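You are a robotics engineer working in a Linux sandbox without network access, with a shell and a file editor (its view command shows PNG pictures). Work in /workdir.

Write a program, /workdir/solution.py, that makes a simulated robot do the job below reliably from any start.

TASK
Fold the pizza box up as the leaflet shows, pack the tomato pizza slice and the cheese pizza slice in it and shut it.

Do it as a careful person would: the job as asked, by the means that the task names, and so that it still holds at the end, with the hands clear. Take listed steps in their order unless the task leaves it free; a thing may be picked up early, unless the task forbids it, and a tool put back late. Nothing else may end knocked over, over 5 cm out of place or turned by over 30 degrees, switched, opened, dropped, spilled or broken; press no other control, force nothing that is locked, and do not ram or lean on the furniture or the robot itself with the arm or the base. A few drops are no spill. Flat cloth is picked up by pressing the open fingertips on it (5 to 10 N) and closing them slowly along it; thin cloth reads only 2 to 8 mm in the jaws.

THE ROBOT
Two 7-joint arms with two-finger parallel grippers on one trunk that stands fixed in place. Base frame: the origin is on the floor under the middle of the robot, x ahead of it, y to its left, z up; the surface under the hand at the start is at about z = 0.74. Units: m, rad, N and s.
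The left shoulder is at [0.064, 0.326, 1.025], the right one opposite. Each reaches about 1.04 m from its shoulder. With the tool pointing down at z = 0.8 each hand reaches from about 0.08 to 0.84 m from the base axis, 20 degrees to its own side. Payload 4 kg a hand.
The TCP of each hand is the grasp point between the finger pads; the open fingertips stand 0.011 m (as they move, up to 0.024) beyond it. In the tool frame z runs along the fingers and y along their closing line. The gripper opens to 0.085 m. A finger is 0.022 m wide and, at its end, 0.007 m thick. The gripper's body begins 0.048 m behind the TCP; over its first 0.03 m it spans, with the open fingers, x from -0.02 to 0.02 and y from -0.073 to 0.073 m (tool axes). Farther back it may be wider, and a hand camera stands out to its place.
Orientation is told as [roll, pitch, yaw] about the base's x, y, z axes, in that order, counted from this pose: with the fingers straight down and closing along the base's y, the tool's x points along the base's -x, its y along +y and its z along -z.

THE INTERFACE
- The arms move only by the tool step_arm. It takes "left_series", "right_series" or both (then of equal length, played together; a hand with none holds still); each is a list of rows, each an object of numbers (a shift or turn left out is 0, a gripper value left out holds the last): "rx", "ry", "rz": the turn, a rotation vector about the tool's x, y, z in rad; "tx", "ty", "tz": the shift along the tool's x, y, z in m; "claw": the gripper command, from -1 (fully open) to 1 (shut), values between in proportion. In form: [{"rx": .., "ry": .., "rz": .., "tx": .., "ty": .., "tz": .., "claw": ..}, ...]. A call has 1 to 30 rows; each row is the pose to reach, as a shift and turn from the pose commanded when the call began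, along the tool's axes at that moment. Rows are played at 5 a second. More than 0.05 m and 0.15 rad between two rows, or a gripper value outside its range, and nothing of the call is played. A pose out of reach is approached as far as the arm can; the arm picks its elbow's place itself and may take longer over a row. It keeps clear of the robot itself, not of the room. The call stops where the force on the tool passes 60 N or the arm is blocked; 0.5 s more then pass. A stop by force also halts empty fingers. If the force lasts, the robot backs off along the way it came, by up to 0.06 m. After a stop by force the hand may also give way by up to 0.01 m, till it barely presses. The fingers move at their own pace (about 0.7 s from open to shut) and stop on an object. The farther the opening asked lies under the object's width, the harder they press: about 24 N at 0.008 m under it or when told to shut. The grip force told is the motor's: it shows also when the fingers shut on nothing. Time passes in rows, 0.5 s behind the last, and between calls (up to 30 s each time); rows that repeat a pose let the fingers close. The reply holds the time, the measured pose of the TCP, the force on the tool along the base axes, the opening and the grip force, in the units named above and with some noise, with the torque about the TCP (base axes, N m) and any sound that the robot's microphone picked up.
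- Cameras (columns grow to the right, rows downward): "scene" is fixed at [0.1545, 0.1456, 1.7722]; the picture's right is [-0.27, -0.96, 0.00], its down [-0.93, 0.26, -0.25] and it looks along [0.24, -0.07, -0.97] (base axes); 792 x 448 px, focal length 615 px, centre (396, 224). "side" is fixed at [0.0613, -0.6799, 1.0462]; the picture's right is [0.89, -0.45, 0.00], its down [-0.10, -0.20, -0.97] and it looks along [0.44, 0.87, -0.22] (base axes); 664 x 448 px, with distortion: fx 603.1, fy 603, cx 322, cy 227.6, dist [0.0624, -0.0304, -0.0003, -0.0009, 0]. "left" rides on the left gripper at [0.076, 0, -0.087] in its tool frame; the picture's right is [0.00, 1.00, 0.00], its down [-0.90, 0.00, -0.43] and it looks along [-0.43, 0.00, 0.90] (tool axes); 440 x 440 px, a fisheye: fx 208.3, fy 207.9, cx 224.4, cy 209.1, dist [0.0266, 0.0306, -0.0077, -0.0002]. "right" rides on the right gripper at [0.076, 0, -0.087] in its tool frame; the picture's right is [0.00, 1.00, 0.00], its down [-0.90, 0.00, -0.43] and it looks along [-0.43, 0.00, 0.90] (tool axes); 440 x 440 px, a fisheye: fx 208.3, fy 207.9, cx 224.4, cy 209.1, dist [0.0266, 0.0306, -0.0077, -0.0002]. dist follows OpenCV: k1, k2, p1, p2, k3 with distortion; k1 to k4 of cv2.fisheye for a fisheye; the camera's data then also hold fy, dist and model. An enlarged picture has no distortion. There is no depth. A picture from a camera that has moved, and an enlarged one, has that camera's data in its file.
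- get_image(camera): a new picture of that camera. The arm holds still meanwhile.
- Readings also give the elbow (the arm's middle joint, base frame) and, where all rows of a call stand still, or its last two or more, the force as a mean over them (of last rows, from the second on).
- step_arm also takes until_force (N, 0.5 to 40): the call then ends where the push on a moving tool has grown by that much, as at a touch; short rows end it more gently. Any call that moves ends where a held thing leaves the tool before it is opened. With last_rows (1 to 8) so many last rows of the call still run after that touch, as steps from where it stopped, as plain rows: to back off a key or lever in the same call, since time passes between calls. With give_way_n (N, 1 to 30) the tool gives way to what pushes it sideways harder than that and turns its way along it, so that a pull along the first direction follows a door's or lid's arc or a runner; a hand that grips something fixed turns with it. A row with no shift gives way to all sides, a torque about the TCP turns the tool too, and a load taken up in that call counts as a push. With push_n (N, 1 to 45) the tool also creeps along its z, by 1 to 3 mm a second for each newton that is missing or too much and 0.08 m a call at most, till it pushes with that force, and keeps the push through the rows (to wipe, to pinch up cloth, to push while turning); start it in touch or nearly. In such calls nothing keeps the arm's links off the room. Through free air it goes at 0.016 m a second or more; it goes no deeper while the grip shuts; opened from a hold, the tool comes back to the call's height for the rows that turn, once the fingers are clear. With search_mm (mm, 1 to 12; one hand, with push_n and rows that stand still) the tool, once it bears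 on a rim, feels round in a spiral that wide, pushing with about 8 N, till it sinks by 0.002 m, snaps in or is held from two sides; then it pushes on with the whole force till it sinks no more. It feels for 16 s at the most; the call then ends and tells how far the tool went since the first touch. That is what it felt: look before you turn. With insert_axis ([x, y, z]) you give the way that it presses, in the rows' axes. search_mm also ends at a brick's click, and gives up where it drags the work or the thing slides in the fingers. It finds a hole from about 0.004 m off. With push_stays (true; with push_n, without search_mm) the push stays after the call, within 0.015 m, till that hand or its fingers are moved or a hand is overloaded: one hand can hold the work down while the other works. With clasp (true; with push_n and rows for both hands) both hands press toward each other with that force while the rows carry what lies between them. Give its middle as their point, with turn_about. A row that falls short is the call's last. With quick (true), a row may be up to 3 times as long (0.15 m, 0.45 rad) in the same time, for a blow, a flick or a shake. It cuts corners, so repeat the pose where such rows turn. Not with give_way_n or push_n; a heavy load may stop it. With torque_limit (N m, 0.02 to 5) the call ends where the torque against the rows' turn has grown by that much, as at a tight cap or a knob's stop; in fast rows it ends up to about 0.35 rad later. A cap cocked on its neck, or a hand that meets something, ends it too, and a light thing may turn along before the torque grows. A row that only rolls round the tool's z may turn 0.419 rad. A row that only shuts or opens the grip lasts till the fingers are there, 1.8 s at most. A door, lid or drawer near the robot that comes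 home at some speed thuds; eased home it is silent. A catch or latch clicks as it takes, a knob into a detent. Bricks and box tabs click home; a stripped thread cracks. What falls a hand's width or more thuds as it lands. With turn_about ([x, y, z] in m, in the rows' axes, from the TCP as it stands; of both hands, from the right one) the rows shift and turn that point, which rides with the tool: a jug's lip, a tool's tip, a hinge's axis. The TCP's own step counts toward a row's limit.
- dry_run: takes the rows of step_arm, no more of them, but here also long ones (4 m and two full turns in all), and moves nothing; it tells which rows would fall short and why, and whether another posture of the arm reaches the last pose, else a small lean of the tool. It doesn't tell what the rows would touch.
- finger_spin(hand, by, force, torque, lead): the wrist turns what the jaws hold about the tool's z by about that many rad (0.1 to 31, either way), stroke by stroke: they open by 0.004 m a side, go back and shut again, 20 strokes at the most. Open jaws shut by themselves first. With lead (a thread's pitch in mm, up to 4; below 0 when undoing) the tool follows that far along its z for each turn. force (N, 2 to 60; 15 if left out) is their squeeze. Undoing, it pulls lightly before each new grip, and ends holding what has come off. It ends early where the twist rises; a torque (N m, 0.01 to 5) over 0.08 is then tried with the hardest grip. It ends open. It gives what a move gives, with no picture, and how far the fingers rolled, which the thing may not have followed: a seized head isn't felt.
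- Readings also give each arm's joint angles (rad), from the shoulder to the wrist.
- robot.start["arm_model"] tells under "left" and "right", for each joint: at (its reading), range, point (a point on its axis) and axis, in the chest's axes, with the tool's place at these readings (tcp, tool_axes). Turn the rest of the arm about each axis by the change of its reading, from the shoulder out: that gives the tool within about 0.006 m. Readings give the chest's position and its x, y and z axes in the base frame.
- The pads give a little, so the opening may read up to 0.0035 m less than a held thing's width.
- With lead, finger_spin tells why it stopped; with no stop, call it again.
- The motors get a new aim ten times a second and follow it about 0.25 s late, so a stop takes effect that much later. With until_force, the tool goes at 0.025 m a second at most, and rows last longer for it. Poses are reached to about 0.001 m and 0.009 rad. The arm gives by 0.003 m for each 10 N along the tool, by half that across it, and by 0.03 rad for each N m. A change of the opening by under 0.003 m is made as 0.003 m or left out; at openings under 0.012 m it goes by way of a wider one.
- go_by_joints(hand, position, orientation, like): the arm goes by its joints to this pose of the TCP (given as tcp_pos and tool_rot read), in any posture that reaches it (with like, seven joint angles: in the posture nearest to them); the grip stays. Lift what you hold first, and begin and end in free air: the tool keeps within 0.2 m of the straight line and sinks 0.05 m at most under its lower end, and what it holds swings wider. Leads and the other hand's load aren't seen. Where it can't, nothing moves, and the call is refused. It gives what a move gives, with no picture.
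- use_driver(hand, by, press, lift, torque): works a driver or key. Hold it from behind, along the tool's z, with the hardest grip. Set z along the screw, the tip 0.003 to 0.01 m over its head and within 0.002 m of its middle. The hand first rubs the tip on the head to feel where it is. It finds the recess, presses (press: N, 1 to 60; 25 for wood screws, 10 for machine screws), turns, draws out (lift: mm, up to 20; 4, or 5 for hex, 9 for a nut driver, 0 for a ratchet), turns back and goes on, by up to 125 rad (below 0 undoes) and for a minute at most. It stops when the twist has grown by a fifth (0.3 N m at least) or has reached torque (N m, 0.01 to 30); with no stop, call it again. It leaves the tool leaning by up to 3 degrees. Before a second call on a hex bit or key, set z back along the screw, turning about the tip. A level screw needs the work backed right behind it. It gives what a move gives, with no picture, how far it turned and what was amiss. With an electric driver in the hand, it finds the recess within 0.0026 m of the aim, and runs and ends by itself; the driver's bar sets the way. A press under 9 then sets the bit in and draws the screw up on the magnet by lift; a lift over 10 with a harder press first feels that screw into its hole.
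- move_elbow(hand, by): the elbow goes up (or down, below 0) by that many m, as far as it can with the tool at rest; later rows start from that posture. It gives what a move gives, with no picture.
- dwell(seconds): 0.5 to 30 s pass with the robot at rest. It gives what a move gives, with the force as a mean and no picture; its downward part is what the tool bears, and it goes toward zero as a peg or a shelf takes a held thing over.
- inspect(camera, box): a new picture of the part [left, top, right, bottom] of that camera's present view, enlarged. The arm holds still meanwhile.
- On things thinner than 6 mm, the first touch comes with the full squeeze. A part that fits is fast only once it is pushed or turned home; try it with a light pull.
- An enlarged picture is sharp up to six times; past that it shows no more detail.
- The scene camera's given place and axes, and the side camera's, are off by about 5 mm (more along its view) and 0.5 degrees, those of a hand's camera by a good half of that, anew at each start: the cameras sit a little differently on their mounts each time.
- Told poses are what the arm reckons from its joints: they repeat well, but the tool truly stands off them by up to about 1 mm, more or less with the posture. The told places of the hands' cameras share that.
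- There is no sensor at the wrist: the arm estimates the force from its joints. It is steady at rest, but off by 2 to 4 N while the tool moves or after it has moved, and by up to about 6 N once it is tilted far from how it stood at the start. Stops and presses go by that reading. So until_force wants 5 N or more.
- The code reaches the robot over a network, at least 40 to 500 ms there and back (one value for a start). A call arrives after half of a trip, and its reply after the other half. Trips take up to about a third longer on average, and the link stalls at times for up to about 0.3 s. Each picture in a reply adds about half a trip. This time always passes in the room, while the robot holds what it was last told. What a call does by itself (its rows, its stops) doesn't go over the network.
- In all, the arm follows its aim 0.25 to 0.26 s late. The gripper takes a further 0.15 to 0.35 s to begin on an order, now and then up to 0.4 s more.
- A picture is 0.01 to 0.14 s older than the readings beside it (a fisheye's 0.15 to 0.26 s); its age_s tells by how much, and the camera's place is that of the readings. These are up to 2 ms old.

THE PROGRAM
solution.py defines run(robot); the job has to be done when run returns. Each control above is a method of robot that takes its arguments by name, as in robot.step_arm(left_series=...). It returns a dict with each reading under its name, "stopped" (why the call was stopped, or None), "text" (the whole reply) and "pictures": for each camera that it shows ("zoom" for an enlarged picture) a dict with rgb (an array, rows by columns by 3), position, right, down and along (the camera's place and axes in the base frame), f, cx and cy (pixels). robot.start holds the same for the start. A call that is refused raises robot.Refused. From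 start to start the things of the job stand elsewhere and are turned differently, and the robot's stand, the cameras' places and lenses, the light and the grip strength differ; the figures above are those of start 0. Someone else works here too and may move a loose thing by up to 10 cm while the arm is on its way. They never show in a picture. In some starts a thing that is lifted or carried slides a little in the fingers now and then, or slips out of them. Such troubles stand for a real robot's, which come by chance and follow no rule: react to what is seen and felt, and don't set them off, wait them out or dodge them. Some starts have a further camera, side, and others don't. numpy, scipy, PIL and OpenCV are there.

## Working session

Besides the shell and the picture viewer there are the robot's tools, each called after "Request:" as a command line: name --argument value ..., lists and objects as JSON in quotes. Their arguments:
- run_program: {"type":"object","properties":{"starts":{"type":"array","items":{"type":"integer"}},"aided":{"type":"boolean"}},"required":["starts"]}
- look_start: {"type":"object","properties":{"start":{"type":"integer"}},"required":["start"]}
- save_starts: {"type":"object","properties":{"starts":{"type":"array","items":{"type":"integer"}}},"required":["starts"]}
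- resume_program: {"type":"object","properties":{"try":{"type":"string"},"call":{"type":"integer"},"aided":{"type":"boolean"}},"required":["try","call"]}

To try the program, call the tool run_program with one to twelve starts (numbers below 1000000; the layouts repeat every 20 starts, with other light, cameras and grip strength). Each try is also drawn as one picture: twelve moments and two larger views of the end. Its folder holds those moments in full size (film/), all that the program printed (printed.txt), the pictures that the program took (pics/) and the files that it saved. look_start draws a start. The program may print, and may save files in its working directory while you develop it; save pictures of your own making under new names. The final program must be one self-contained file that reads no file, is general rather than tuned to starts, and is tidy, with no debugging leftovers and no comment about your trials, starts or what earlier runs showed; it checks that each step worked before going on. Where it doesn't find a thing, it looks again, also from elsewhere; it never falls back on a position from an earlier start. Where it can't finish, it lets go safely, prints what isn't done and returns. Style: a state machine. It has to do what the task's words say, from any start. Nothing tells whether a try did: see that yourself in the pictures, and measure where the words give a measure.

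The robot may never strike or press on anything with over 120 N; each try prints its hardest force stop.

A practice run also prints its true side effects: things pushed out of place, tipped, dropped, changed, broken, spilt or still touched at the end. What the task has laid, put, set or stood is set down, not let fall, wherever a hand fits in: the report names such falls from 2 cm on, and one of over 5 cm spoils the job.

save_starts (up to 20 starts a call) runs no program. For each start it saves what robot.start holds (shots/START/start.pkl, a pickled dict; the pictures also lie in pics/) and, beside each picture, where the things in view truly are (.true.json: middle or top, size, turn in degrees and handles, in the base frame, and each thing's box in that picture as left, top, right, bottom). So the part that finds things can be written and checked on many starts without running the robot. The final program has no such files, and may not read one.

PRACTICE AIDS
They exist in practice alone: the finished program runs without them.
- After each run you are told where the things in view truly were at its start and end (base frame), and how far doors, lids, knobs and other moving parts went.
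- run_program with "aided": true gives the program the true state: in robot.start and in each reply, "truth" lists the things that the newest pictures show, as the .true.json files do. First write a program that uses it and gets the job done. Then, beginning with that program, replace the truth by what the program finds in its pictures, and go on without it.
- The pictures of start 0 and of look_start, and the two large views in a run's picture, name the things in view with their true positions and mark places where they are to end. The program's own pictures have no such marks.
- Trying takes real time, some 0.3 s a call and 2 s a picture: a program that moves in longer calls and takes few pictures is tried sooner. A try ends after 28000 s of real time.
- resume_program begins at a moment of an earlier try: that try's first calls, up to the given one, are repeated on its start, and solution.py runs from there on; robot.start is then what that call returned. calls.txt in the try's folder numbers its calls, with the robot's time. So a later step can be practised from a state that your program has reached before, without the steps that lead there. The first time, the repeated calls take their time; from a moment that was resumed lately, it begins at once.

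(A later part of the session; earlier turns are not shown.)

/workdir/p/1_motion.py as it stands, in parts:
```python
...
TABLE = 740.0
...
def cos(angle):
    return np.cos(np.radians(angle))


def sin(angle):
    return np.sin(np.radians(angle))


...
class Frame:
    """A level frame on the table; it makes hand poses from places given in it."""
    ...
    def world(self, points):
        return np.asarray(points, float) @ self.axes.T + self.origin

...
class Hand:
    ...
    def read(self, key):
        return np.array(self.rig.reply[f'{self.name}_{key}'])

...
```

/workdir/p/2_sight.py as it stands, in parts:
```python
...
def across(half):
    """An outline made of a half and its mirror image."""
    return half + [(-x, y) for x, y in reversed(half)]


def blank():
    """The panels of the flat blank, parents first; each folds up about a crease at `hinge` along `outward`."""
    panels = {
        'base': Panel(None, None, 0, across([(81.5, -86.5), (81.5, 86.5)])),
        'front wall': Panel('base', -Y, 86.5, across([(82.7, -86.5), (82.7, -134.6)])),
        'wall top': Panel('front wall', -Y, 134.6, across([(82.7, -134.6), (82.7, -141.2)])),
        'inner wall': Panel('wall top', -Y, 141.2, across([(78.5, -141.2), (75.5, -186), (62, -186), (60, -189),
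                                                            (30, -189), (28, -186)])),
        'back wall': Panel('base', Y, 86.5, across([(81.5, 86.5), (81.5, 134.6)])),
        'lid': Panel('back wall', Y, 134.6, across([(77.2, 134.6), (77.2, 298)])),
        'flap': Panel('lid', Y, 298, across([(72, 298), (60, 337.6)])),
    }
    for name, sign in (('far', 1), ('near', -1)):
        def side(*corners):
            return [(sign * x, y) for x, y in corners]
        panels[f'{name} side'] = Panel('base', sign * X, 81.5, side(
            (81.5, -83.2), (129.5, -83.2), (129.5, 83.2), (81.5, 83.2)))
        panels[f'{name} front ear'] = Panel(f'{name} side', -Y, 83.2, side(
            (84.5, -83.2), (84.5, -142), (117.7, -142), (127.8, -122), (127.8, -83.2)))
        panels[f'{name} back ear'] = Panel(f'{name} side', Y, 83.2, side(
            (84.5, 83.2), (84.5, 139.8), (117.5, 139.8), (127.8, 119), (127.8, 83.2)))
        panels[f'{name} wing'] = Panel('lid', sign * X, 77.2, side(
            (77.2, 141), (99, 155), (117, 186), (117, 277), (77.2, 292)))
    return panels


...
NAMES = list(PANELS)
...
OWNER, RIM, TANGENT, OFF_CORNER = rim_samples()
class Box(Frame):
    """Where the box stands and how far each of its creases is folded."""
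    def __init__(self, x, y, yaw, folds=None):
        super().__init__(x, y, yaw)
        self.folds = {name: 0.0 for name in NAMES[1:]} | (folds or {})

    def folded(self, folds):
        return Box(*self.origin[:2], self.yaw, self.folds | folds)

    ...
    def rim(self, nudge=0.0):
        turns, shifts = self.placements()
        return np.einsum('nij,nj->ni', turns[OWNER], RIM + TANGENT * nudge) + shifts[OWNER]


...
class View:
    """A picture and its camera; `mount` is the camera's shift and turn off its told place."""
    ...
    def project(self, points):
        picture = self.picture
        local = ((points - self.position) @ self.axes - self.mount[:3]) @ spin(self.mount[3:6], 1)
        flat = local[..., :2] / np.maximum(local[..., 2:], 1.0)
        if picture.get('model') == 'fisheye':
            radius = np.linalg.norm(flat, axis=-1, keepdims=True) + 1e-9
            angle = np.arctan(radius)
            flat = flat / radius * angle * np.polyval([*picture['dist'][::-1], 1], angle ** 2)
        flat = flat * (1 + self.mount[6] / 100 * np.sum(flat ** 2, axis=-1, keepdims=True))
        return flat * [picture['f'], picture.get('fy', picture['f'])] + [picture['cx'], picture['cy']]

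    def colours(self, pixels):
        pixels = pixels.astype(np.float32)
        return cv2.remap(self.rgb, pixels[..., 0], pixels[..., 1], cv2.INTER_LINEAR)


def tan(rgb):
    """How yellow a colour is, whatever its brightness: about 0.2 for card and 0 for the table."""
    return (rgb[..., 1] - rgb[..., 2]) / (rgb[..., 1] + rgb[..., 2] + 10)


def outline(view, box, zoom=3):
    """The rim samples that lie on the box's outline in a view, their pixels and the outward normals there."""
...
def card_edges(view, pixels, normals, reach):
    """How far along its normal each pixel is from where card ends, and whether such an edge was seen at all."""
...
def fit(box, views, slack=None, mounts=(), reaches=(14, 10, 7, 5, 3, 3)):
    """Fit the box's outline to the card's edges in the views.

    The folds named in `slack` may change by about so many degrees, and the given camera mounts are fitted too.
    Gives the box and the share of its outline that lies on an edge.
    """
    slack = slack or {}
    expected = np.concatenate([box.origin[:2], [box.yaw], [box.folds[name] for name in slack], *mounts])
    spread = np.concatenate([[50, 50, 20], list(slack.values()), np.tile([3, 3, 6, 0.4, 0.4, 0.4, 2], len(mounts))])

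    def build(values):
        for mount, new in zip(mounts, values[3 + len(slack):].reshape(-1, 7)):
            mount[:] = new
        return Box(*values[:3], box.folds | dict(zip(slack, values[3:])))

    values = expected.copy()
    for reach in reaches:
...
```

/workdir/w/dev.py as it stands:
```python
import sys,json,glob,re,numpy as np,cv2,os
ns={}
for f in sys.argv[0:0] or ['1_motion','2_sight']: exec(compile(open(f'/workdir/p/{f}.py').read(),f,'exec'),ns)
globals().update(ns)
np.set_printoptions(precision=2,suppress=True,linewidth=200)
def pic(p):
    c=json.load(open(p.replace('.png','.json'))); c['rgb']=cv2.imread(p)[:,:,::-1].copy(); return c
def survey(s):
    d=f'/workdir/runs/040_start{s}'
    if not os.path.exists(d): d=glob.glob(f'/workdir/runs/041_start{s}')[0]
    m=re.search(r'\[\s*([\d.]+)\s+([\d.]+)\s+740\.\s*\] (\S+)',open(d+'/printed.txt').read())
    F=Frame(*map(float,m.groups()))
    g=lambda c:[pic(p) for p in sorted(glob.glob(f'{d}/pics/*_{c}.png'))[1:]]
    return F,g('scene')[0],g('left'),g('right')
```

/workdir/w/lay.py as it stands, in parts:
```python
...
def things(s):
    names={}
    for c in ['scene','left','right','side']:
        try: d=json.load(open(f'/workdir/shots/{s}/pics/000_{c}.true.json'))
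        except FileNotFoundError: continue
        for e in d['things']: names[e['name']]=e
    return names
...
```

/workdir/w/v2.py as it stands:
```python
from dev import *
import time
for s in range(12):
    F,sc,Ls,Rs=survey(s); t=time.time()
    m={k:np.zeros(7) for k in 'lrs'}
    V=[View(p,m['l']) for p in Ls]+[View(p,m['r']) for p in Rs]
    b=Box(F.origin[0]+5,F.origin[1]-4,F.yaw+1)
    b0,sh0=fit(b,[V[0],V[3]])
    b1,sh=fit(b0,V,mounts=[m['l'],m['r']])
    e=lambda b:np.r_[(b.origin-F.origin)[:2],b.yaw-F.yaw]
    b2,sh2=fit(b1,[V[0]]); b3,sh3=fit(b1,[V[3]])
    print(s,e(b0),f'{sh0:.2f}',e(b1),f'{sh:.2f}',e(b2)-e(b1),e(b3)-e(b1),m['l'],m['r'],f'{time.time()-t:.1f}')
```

View /workdir/w/a.png

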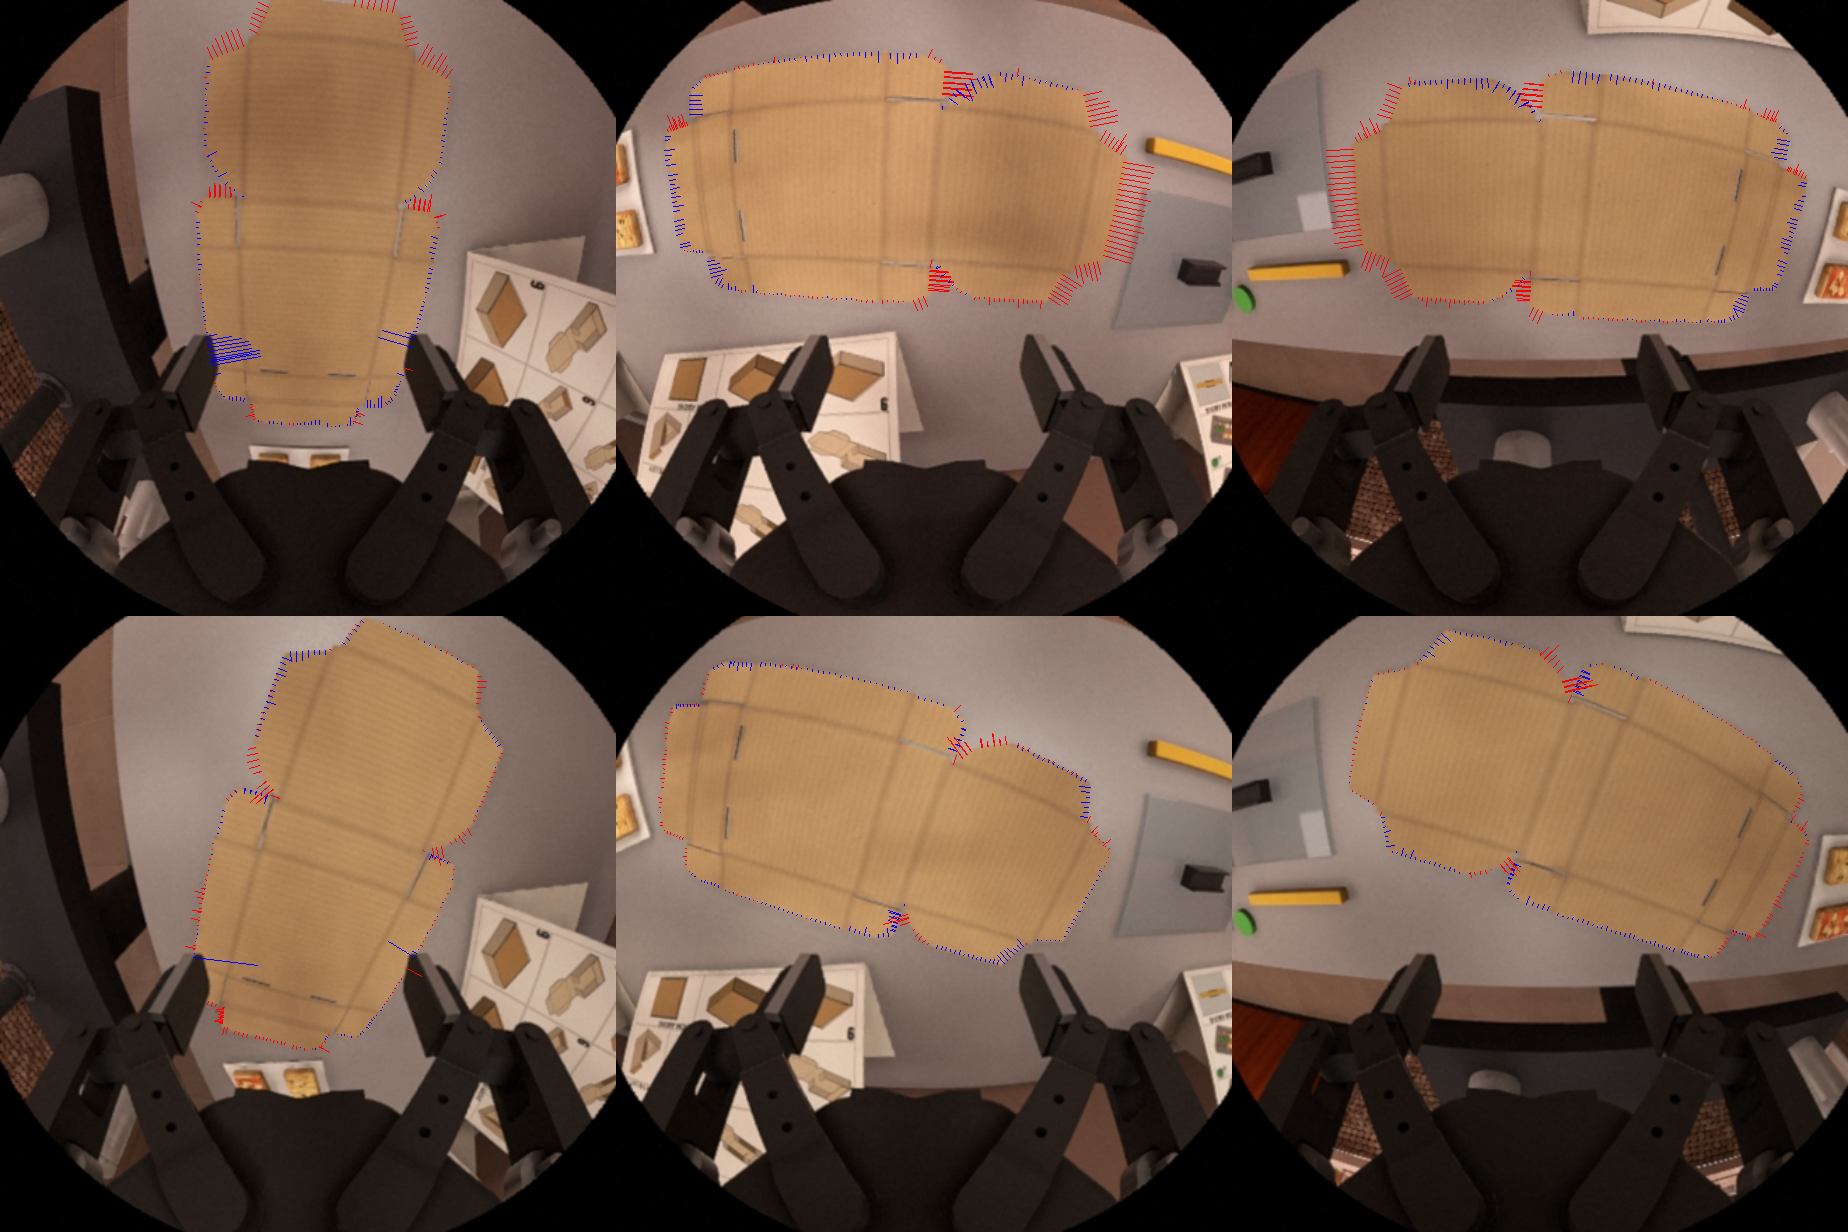

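```bash
cd /workdir/w; cat > v5.py <<'E'
from dev import *
import dev
R0=RIM.copy()
for s in range(12):
    F,sc,Ls,Rs=survey(s); out=[]
    for which in 'ws':
        r=[]
        ks=np.arange(0.996,1.0161,0.002)
        for k in ks:
            RIM[:]=R0*[1,k,1]
            m={k:np.zeros(7) for k in 'lrs'}
            V=[View(p,m['l']) for p in Ls]+[View(p,m['r']) for p in Rs] if which=='w' else [View(sc,m['s'])]
            b,sh=fit(Box(*F.origin[:2],F.yaw),V,mounts=[m['l'],m['r']] if which=='w' else [m['s']],reaches=(10,5,3,3))
            e=[]
            for v in V:
                sm,px,n=outline(v,b); off,seen=card_edges(v,px,n,3); e+=list(off[seen])
            r.append(np.mean(np.minimum(np.abs(e),1)))
        out.append((ks[np.argmin(r)].round(3),np.min(r).round(3)))
    print(s,np.array(out).ravel().tolist())
E
python3 v5.py
```

```text
0 [1.004, 0.141, 1.002, 0.128]
1 [1.004, 0.163, 1.002, 0.118]
2 [0.996, 0.172, 0.998, 0.098]
3 [1.008, 0.182, 1.004, 0.144]
4 [1.002, 0.168, 1.004, 0.103]
5 [0.998, 0.185, 1.0, 0.106]
6 [0.998, 0.155, 1.002, 0.11]
7 [1.006, 0.133, 1.0, 0.09]
8 [1.006, 0.172, 1.0, 0.115]
9 [1.006, 0.166, 1.0, 0.085]
10 [1.01, 0.226, 1.0, 0.093]
11 [1.002, 0.138, 1.0, 0.106]
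```

```bash
cd /workdir/w; python3 - <<'E'
s=open('../p/2_sight.py').read()
s=s.replace("        flat = flat * (1 + self.mount[6] / 100 * np.sum(flat ** 2, axis=-1, keepdims=True))\n","")
s=s.replace("((points - self.position) @ self.axes - self.mount[:3])","((points - self.position - self.mount[6:]) @ self.axes - self.mount[:3])")
s=s.replace("0.4, 0.4, 0.4, 2]","0.3, 0.3, 0.3, 0.5, 0.5, 0.5]").replace("reshape(-1, 7)","reshape(-1, 9)")
open('../p/2_sight.py','w').write(s)
E
sed -i 's/np.zeros(7)/np.zeros(9)/' v2.py v3.py; python3 v2.py | cut -c1-220; python3 v3.py | tail -5
```

```text
0 [-0.98  2.2   0.12] 0.51 [-0.74 -1.15  0.06] 0.94 [-0.19  0.15 -0.06] [ 0.1  -0.05 -0.05] [ 0.73  3.2  -2.8  -0.35  0.25 -0.17  0.28 -0.46  0.06] [ 0.78 -1.94 -5.2  -0.09  0.07 -0.28 -0.28  0.46  0.01] 0.5
1 [ 1.66 -3.2   0.51] 0.51 [-0.06 -0.56 -0.02] 0.96 [-0.12 -0.03 -0.05] [ 0.18 -0.05 -0.03] [ 1.22  0.27 -0.96 -0.08  0.14 -0.08 -0.09 -0.75  0.01] [ 2.62  2.46  1.77 -0.    0.12  0.15  0.09  0.75  0.02] 0.5
2 [-2.86 -2.03  0.6 ] 0.54 [ 0.31 -2.63  0.41] 0.93 [-0.16 -0.03 -0.06] [-0.04 -0.   -0.05] [ 3.92  0.94  1.83 -0.16  0.33 -0.55  0.78  0.66  0.  ] [-1.21  0.67  2.62  0.08  0.1  -0.59 -0.78 -0.66 -0.01] 0.5
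3 [-1.21 -0.99 -0.13] 0.57 [ 0.15 -0.9   0.07] 0.86 [-0.01  0.11  0.05] [ 0.05 -0.18  0.02] [ 2.12 -0.12  7.38 -0.1  -0.1   0.19 -0.33 -1.12 -0.05] [-1.18 -0.54  0.81  0.09 -0.08  0.18  0.33  1.12 -0.01] 0.5
4 [-0.55  0.81  0.09] 0.54 [ 0.62 -1.39  0.36] 0.90 [ 0.08 -0.3  -0.01] [ 0.45 -0.21 -0.05] [ 0.17  0.14  3.42 -0.31  0.32 -0.27  0.26 -0.15 -0.02] [ 1.52  2.35  3.96  0.33  0.01 -0.33 -0.26  0.15  0.  ] 0.5
5 [ 1.82 -1.86 -0.1 ] 0.52 [-0.18 -2.04 -0.04] 0.81 [-0.11 -0.2  -0.07] [ 0.07 -0.04 -0.01] [-1.33  0.29 -2.16 -0.07  0.23 -0.47  0.48  0.28  0.02] [ 1.58 -0.18  1.56  0.05  0.26 -0.25 -0.48 -0.28 -0.01] 0.5
6 [ 2.23 -2.33 -0.18] 0.69 [ 0.98 -0.54 -0.23] 0.86 [-0.03 -0.27 -0.03] [ 0.04  0.02 -0.06] [-1.21 -2.71  5.4  -0.07  0.13  0.1  -0.1   0.37 -0.07] [ 0.75 -0.26  1.12 -0.37  0.09  0.17  0.1  -0.37 -0.01] 0.4
7 [-2.51  0.13 -0.36] 0.66 [-0.3  -0.78 -0.1 ] 0.90 [-0.02  0.1   0.02] [ 0.06 -0.25  0.  ] [ 1.79  0.33 -0.67 -0.38  0.   -0.12  0.01 -0.82  0.01] [-2.14 -0.2  -0.64 -0.15 -0.11 -0.06 -0.01  0.82  0.  ] 0.5
8 [-0.63 -6.08 -0.18] 0.49 [-0.57 -1.35 -0.13] 0.97 [-0.36 -0.14 -0.07] [ 0.46 -0.23 -0.04] [ 3.54 -4.65  9.49 -0.09  0.26 -0.3  -0.05 -0.9  -0.11] [ 1.34  2.23  4.67  0.06 -0.13  0.03  0.05  0.9  -0.  ] 0.5
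9 [-0.93 -0.51  0.17] 0.77 [-0.52 -0.64 -0.04] 0.96 [-0.33 -0.12 -0.05] [-0.08 -0.19 -0.03] [ 1.94 -2.38  1.14 -0.08 -0.28  0.43 -0.37 -0.91 -0.03] [ 1.17  0.05 -4.05 -0.01 -0.31 -0.21  0.37  0.91  0.03] 0.5
10 [-1.08 -0.11  0.34] 0.56 [-1.16 -0.31 -0.09] 0.96 [-0.17  0.04 -0.02] [ 0.03 -0.19 -0.03] [ 2.26  0.81 -3.54 -0.46  0.1   0.1  -0.11 -1.63  0.04] [ 0.96  0.11  0.89  0.24  0.11 -0.06  0.11  1.63 -0.  ] 0.4
11 [-1.81 -2.34  0.25] 0.58 [ 0.13 -0.74 -0.23] 0.90 [-0.06 -0.18 -0.03] [ 0.03 -0.01 -0.02] [ 2.45 -1.02 -2.71 -0.22  0.24  0.34 -0.22 -0.41  0.  ] [ 2.67  0.86 -0.59 -0.09 -0.06  0.03  0.22  0.41  0.01] 0.5
('flap', (-1, 0)) [0.47 0.95 0.27 0.78 1.43 0.24 0.44 0.64 1.05 1.12 1.43 0.59]
('far back ear', (1, 0)) [-0.    0.03 -0.02  0.03 -0.21 -0.11 -0.   -0.03  0.02 -0.01  0.03 -0.05]
('far front ear', (1, 0)) [-0.05 -0.02 -0.22 -0.07 -0.   -0.18 -0.15 -0.06 -0.11 -0.05  0.   -0.11]
('inner wall', (-1, 0)) [ 0.05  0.06  0.1   0.1   0.01 -0.02  0.04  0.1   0.08  0.09  0.13  0.06]
('far wing', (-0.94, 0.35)) [-0.04  0.07 -0.26  0.08  0.12 -0.3  -0.16 -0.03 -0.02  0.09  0.22 -0.05]
```

```bash
cd /workdir/w; python3 - <<'E'
s=open('../p/2_sight.py').read()
s=s.replace("(75.5, -186), (62, -186), (60, -189),\n                                                            (30, -189), (28, -186)","(75.5, -186.7), (62, -186.7),\n                                                            (60, -189.7), (30, -189.7), (28, -186.7)")
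s=s.replace("(84.5, -142), (117.7, -142), (127.8, -122)","(84.5, -142.6), (117.7, -142.6), (127.8, -122.6)")
s=s.replace("(84.5, 139.8), (117.5, 139.8), (127.8, 119)","(84.5, 139.1), (117.5, 139.1), (127.8, 118.3)")
s=s.replace("(77.2, 141), (99, 155), (117, 186), (117, 277), (77.2, 292)","(77.2, 140), (99, 154), (117, 185), (117, 276.3), (77.2, 291.3)")
s+='''

class Plan:
    """A level patch of the room as a view shows it, resampled on a square grid."""

    def __init__(self, view, low, high, cell, z=TABLE):
        self.view, self.low, self.cell, self.z = view, np.array(low, float), cell, z
        x, y = np.meshgrid(*(np.arange(a, b, cell) for a, b in zip(low, high)))
        self.rgb = view.colours(view.project(np.stack([x, y, np.full_like(x, z)], axis=-1)))

    def cells(self, points):
        """Where points appear on the grid, as columns and rows."""
        rays = points - self.view.position
        seen = self.view.position + rays * ((self.z - self.view.position[2]) / rays[..., 2:])
        return (seen[..., :2] - self.low) / self.cell

    def shadow(self, box):
        """The cells that the box covers."""
        mask = np.zeros(self.rgb.shape[:2], np.uint8)
        cells = np.round(self.cells(box.rim())).astype(np.int32)
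        for number in range(len(NAMES)):
            cv2.fillConvexPoly(mask, cv2.convexHull(cells[OWNER == number]), 1)
        return mask


def best_match(score, mask, ring):
    """The shift, in cells, that lays a mask on high scores and the ring round it on low ones, and its merit."""
    around = cv2.dilate(mask, np.ones((2 * ring + 1,) * 2, np.uint8)) - mask
    left, top, width, height = cv2.boundingRect(around)
    pattern = (mask / mask.sum() - around / around.sum())[top:top + height, left:left + width]
    merits = cv2.matchTemplate(score.astype(np.float32), pattern.astype(np.float32), cv2.TM_CCORR)
    _, merit, _, place = cv2.minMaxLoc(merits)
    return np.subtract(place, (left, top)), merit


def search_box(view, box):
    """Look all over the table for a box that is folded like the given one."""
    plan = Plan(view, (0, -500), (900, 900), 4.0)
    colour = tan(plan.rgb)
    score = np.interp(colour, [0.08, 0.14, 0.34, 0.42], [0, 1, 1, 0])
    found = []
    for yaw in range(-180, 180, 4):
        shift, merit = best_match(score, plan.shadow(Box(*box.origin[:2], yaw, box.folds)), 4)
        found.append((merit, Box(*(box.origin[:2] + shift * plan.cell), yaw, box.folds)))
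    return max(found, key=lambda pair: pair[0])[1]


def clutter(plan, box):
    """The cells where something other than the box breaks the even colour of the table."""
    shade = cv2.GaussianBlur(np.log(plan.rgb + 20), (0, 0), 1.0)
    slope = np.hypot(*np.gradient(shade, axis=(0, 1))).max(axis=-1)
    return slope
'''
open('../p/2_sight.py','w').write(s)
E
cat > v6.py <<'E'
from dev import *
import time
ims=[]
for s in range(12):
    F,sc,Ls,Rs=survey(s); t=time.time()
    m=np.zeros(9); v=View(sc,m)
    b=search_box(v,Box(420,150,0)); b1,sh=fit(b,[v],reaches=(8,5,3,3))
    e=lambda b:np.r_[(b.origin-F.origin)[:2],b.yaw-F.yaw]
    print(s,e(b),e(b1),sh,time.time()-t)
    p=Plan(v,(150,-350),(720,700),2.0); sl=clutter(p,b1)
    im=np.clip(p.rgb[:,:,::-1],0,255).astype(np.uint8); im[sl>.008]=(0,255,255); im[sl>.015]=(0,0,255); 
    ims.append(np.ascontiguousarray(im.transpose(1,0,2)[::-1,::-1]))
cv2.imwrite('a.png',np.vstack([np.hstack(ims[k:k+3]) for k in range(0,12,3)]))
E
python3 v6.py
```

```text
0 [-3.    1.    1.69] [-3.25  2.25  0.73] 0.9972602739726028 0.2911679744720459
1 [7.   0.   0.54] [ 5.82 -0.11  0.38] 0.9972602739726028 0.33637285232543945
2 [-2.    3.   -1.05] [0.32 1.8  0.29] 1.0 0.29998087882995605
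3 [-9.   -2.   -0.42] [-5.5  -4.04 -0.02] 0.9874055415617129 0.3128964900970459
4 [-6.   -5.    1.11] [-5.16 -7.15  0.22] 1.0 0.28670215606689453
5 [-3.    2.   -0.36] [-2.18  1.65  0.3 ] 0.7971698113207547 0.2964777946472168
6 [-2.   -2.    1.08] [-0.78 -1.98  0.23] 0.9863945578231292 0.28831028938293457
7 [2.   5.   0.71] [-1.04  4.1  -0.42] 0.9531615925058547 0.24311518669128418
8 [11.   -2.   -1.06] [10.52  1.3  -0.38] 1.0 0.2740767002105713
9 [17.   -2.    1.45] [15.76 -2.46 -0.06] 1.0 0.28435349464416504
10 [-14.    -7.    -0.03] [-12.31  -6.51   0.31] 0.9975609756097561 0.27076196670532227
11 [-1.    7.    0.73] [-1.03  6.55  0.29] 0.9612403100775194 0.2841663360595703
```

View /workdir/w/a.png

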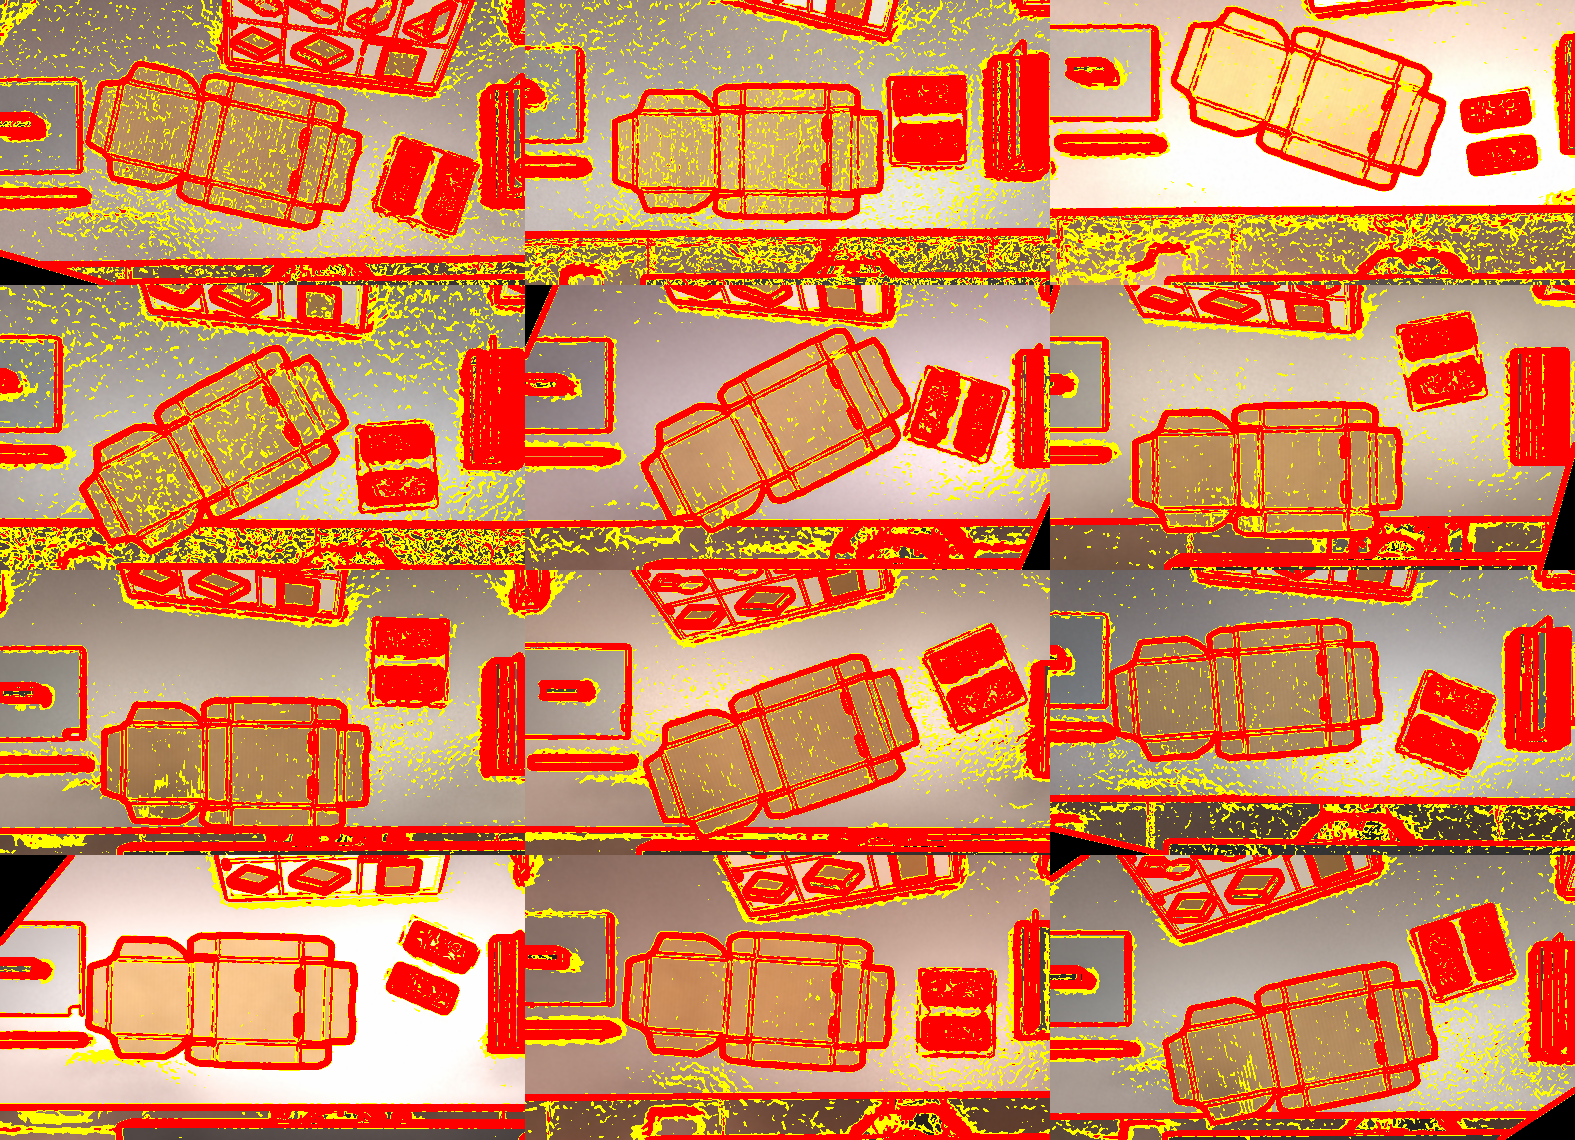

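```bash
cd /workdir/w; python3 - <<'E'
from lay import *
for s in (0,11,17):
    n=things(s); print(s,{k:n['leaflet'][k] for k in n['leaflet'] if k!='box'})
for k,e in things(2).items():
    if 'pizza box' not in k: print(k,{a:b for a,b in e.items() if a in('centre','size','foot_top_z','top','yaw')})
E
cat k1.py | head -40
```

```text
0 {'name': 'leaflet', 'centre': [0.661, 0.019, 0.873], 'size': [0.42, 0.193, 0.265], 'yaw': -98.0, 'tilt': 0, 'foot_top_z': [0.74, 1.005]}
11 {'name': 'leaflet', 'centre': [0.713, 0.267, 0.873], 'size': [0.42, 0.193, 0.265], 'yaw': -71.0, 'tilt': 0, 'foot_top_z': [0.74, 1.005]}
17 {'name': 'leaflet', 'centre': [0.699, 0.276, 0.873], 'size': [0.42, 0.193, 0.265], 'yaw': -71.0, 'tilt': 0, 'foot_top_z': [0.74, 1.005]}
tomato pizza slice {'centre': [0.402, -0.206, 0.757], 'size': [0.052, 0.125, 0.018], 'yaw': 8.0, 'foot_top_z': [0.748, 0.766]}
cheese pizza slice {'centre': [0.489, -0.194, 0.757], 'size': [0.052, 0.125, 0.018], 'yaw': 8.0, 'foot_top_z': [0.748, 0.766]}
clear pane {'centre': [0.523, -0.35, 0.794], 'size': [0.202, 0.004, 0.1], 'yaw': 0.0, 'foot_top_z': [0.744, 0.844]}
yellow sign {'centre': [0.523, -0.41, 0.765], 'size': [0.202, 0.004, 0.042], 'yaw': 0.0, 'foot_top_z': [0.744, 0.786]}
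pane holder {'centre': [0.523, -0.38, 0.752], 'size': [0.22, 0.1, 0.024], 'yaw': 0.0, 'foot_top_z': [0.74, 0.764]}
pizza board {'centre': [0.446, -0.2, 0.744], 'size': [0.15, 0.17, 0.008], 'yaw': -82.0, 'foot_top_z': [0.74, 0.748]}
import pickle,sys
exec(open('/workdir/w/lib.py').read()); exec(open('/workdir/w/st.py').read())
S=pickle.load(open('/workdir/shots/1/start.pkl','rb'))
K={n:Kin(S['arm_model'][n],np.array(S['chest position']),S['chest axes']) for n in('left','right')}
if __name__=='__main__':
    print(S.keys())
    for n,k in K.items():
        print(n,k.lim.tolist()); p,R,pts,ax=k.fk(np.array(S[n+'_joint angles'])); print(p,S[n+'_tcp_pos']); print(pts); print(ax)
```

```bash
cd /workdir; python3 - <<'E'
s=open('p/2_sight.py').read()
i=s.index('def clutter(plan, box):')
s=s[:i]+'''class Room:
    """The free table round the box, as the overhead camera shows it."""

    def __init__(self, view, box):
        self.plan = plan = Plan(view, (100, -400), (800, 800), 2.0)
        own = cv2.dilate(plan.shadow(box), np.ones((7, 7), np.uint8)) > 0
        shade = cv2.GaussianBlur(np.log(plan.rgb + 20), (0, 0), 1.0)
        edges = (np.hypot(*np.gradient(shade, axis=(0, 1))).max(axis=-1) > 0.018) & ~own
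        labels = ndimage.label(edges)[0]
        taken = edges & (np.bincount(labels.ravel())[labels] > 40)

        # Food lies on a white board, which can be lost in the glare of the table.
        food = ndimage.binary_opening((plan.rgb[..., 0] > 1.45 * plan.rgb[..., 2]) & ~own, iterations=8)
        ahead = np.arange(own.shape[1]) * plan.cell + plan.low[0] < box.origin[0]
        crossed = ndimage.maximum_filter1d(taken, 7, axis=1).sum(axis=0) / (~own).sum(axis=0)
        brink = np.flatnonzero(ahead & (crossed > 0.85)).max(initial=3) - 3
        food[:, :brink + 10] = False
        taken |= ndimage.distance_transform_edt(~food) * plan.cell < 14
        taken[:, :brink] = True
        self.clearance = ndimage.distance_transform_edt(~taken) * plan.cell

    def crowding(self, poses, footprint, margin):
        """For each pose (x, y, yaw), how badly the points of a footprint crowd other things."""
        x, y, yaw = np.moveaxis(poses[..., None], -2, 0)
        places = np.stack([y + sin(yaw) * footprint[:, 0] + cos(yaw) * footprint[:, 1] - self.plan.low[1],
                           x + cos(yaw) * footprint[:, 0] - sin(yaw) * footprint[:, 1] - self.plan.low[0]])
        gaps = ndimage.map_coordinates(self.clearance, places / self.plan.cell, order=1)
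        return np.sum(np.maximum(1 - gaps / margin, 0) ** 2, axis=-1)

    def best_place(self, footprint, awkwardness):
        """The pose at which a footprint has room and the arms reach well."""
        poses = np.stack(np.meshgrid(np.arange(370, 500, 5.0), np.arange(40, 280, 5.0), np.arange(-14, 15, 2.0)),
                         axis=-1).reshape(-1, 3)
        costs = self.crowding(poses, footprint, 14) + [awkwardness(Frame(*pose)) for pose in poses]
        return poses[np.argmin(costs)]

    def best_way(self, start, goal, footprint):
        """Poses that take a footprint from a start to a goal with the least crowding."""
        swerves = np.stack(np.meshgrid(*[np.arange(-45, 46, 15.0)] * 2, np.arange(-9, 10, 4.5)), axis=-1).reshape(-1, 3)
        parts = np.linspace(0, 1, 13)[1:, None]
        ways = start + (goal - start) * parts + swerves[:, None] * 4 * parts * (1 - parts)
        costs = self.crowding(ways, footprint, 10).sum(axis=1) + np.sum((swerves / [30, 30, 6]) ** 2, axis=1)
        return ways[np.argmin(costs)]


def footprint(*corners):
    """Points round a polygon."""
    corners = np.array(corners, float)
    return np.vstack([np.linspace(start, end, int(np.linalg.norm(end - start) / 8) + 1, endpoint=False)
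                      for start, end in zip(corners, np.roll(corners, -1, axis=0))])
'''
s=s.replace('''        self.folds = {name''','''        self.pose = np.array([x, y, yaw], float)
        self.folds = {name''').replace("return Box(*self.origin[:2], self.yaw, self.folds | folds)","return Box(*self.pose, self.folds | folds)").replace("[box.origin[:2], [box.yaw], [box","[box.pose, [box")
open('p/2_sight.py','w').write(s)
E
cat > p/3_job.py <<'E'


# ---------------------------------------------------------------- the job

LID_HALF = [(129, 120), (117, 185), (117, 277), (60, 338)]
BLANK = footprint(*across([(76, -190), (129, -135)] + LID_HALF))
TRAY = footprint(*across([(84, -88), (84, 140), (117, 185), (117, 277), (60, 338)]))

# The table that the card and the fingers need while the tray and then the lid are folded.
TRAY_WORK = footprint((20, -206), (76, -190), (129, -135), (166, -70), (166, 80), *LID_HALF, (-60, 338), (-117, 277),
                      (-117, 185), (-129, 120), (-152, 70), (-152, -80), (-129, -135), (-76, -190), (-20, -206))
LID_WORK = footprint((90, -116), (120, -80), (120, 170), (155, 185), (155, 285), (60, 338), (20, 357), (-20, 357),
                     (-60, 338), (-117, 277), (-140, 230), (-140, 180), (-90, 130), (-90, -116))
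LEFT_SHOULDER, RIGHT_SHOULDER = np.array([64, 326]), np.array([64, -326])


def tray_awkwardness(frame):
    """The left wrist must not come too near its shoulder at the near back ear."""
    cramped = max(252 - np.linalg.norm(frame.world((-106, 119, 0))[:2] - LEFT_SHOULDER), 0)
    return (cramped / 4) ** 2 + np.sum((np.r_[frame.origin[:2] - (425, 160), frame.yaw] / (70, 90, 14)) ** 2)


def lid_awkwardness(frame):
    """The right wrist must reach the near wing."""
    stretched = max(np.linalg.norm(frame.world((-130, 205, 0))[:2] - RIGHT_SHOULDER) - 690, 0)
    return (stretched / 10) ** 2 + np.sum((np.r_[frame.origin[:2] - (415, 115), frame.yaw] / (70, 90, 14)) ** 2)
E
cd w; sed -i "s/\['1_motion','2_sight'\]/['1_motion','2_sight','3_job']/" dev.py; cat > v7.py <<'E'
from dev import *
import time
ims=[]
for s in eval(sys.argv[1]):
    F,sc,Ls,Rs=survey(s); t=time.time()
    m=np.zeros(9); v=View(sc,m)
    b,_=fit(Box(*F.origin[:2],F.yaw),[v],mounts=[m]); b,sh=fit(Box(*F.origin[:2],F.yaw),[v]) 
    room=Room(v,b); g=room.best_place(TRAY_WORK,tray_awkwardness); way=room.best_way(b.pose,g,BLANK)
    g2=room.best_place(LID_WORK,lid_awkwardness)
    print(s,b.pose,g,room.crowding(g,TRAY_WORK,14).round(1),round(tray_awkwardness(Frame(*g)),1),room.crowding(way,BLANK,4).max().round(1),g2,room.crowding(g2,LID_WORK,14).round(1),round(lid_awkwardness(Frame(*g2)),1),round(time.time()-t,1))
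    p=room.plan
    im=np.clip(p.rgb[:,:,::-1],0,255).astype(np.uint8).copy(); im[room.clearance==0]//=2; im[room.clearance==0,2]+=120
    for pose,fp,col in [(w,BLANK,(200,200,200)) for w in way[2:-1:3]]+[(g,TRAY_WORK,(255,0,0)),(g2,LID_WORK,(0,160,0))]:
        c=p.cells(Frame(*pose).world(np.c_[fp,fp[:,0]*0])); cv2.polylines(im,[np.round(c).astype(np.int32)],True,col,1)
    im=np.ascontiguousarray(im.transpose(1,0,2)[::-1,::-1][40:320,50:550]); cv2.putText(im,str(s),(3,20),0,.7,(0,255,0),2); ims.append(im)
while len(ims)%3: ims.append(ims[0]*0)
cv2.imwrite('a.png',np.vstack([np.hstack(ims[k:k+3]) for k in range(0,len(ims),3)]))
E
python3 v7.py "range(12)"
```

```text
0 [416.45 177.08 -12.94] [385. 165. -14.] 0.8 2.5 0.0 [415. 115.   0.] 0.0 0.0 1.7
1 [413.21 176.99  -0.15] [425. 190.   0.] 0.0 0.1 0.0 [415. 115.   0.] 0.0 0.0 1.7
2 [503.72 111.81 -18.65] [475. 115.   0.] 0.0 0.8 0.0 [445.  95.  -4.] 0.0 0.3 1.6
3 [422.37 208.22  28.42] [425. 210.   0.] 0.0 0.3 21.3 [415. 120.   0.] 0.0 0.0 1.7
4 [458.59 130.91  27.12] [445. 160.  -2.] 0.0 0.1 0.0 [415. 115.   0.] 0.0 0.0 1.7
5 [349.34 190.86   0.66] [425. 190.   0.] 0.0 0.1 39.2 [415. 120.   0.] 0.0 0.0 1.6
6 [329.29 154.7   -0.84] [420. 175.   0.] 0.0 0.0 0.0 [415. 115.   0.] 0.0 0.0 1.7
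7 [386.15 113.66  18.88] [425. 125.   0.] 0.0 0.2 0.0 [410. 110.   0.] 0.0 0.0 1.6
8 [481.2  231.63   4.71] [440. 210.   0.] 0.0 0.4 0.0 [455. 140.   8.] 0.0 0.8 1.8
9 [426.51 180.48  -1.5 ] [425. 160.   0.] 0.0 0.0 0.0 [415. 115.   0.] 0.0 0.0 1.7
10 [428.25 160.9   -3.66] [420. 160.   0.] 0.0 0.0 0.0 [415. 115.   0.] 0.0 0.0 1.8
11 [353.74 124.25  11.57] [425. 160.   2.] 0.0 0.0 0.0 [395. 110.   2.] 0.0 0.1 1.7
```

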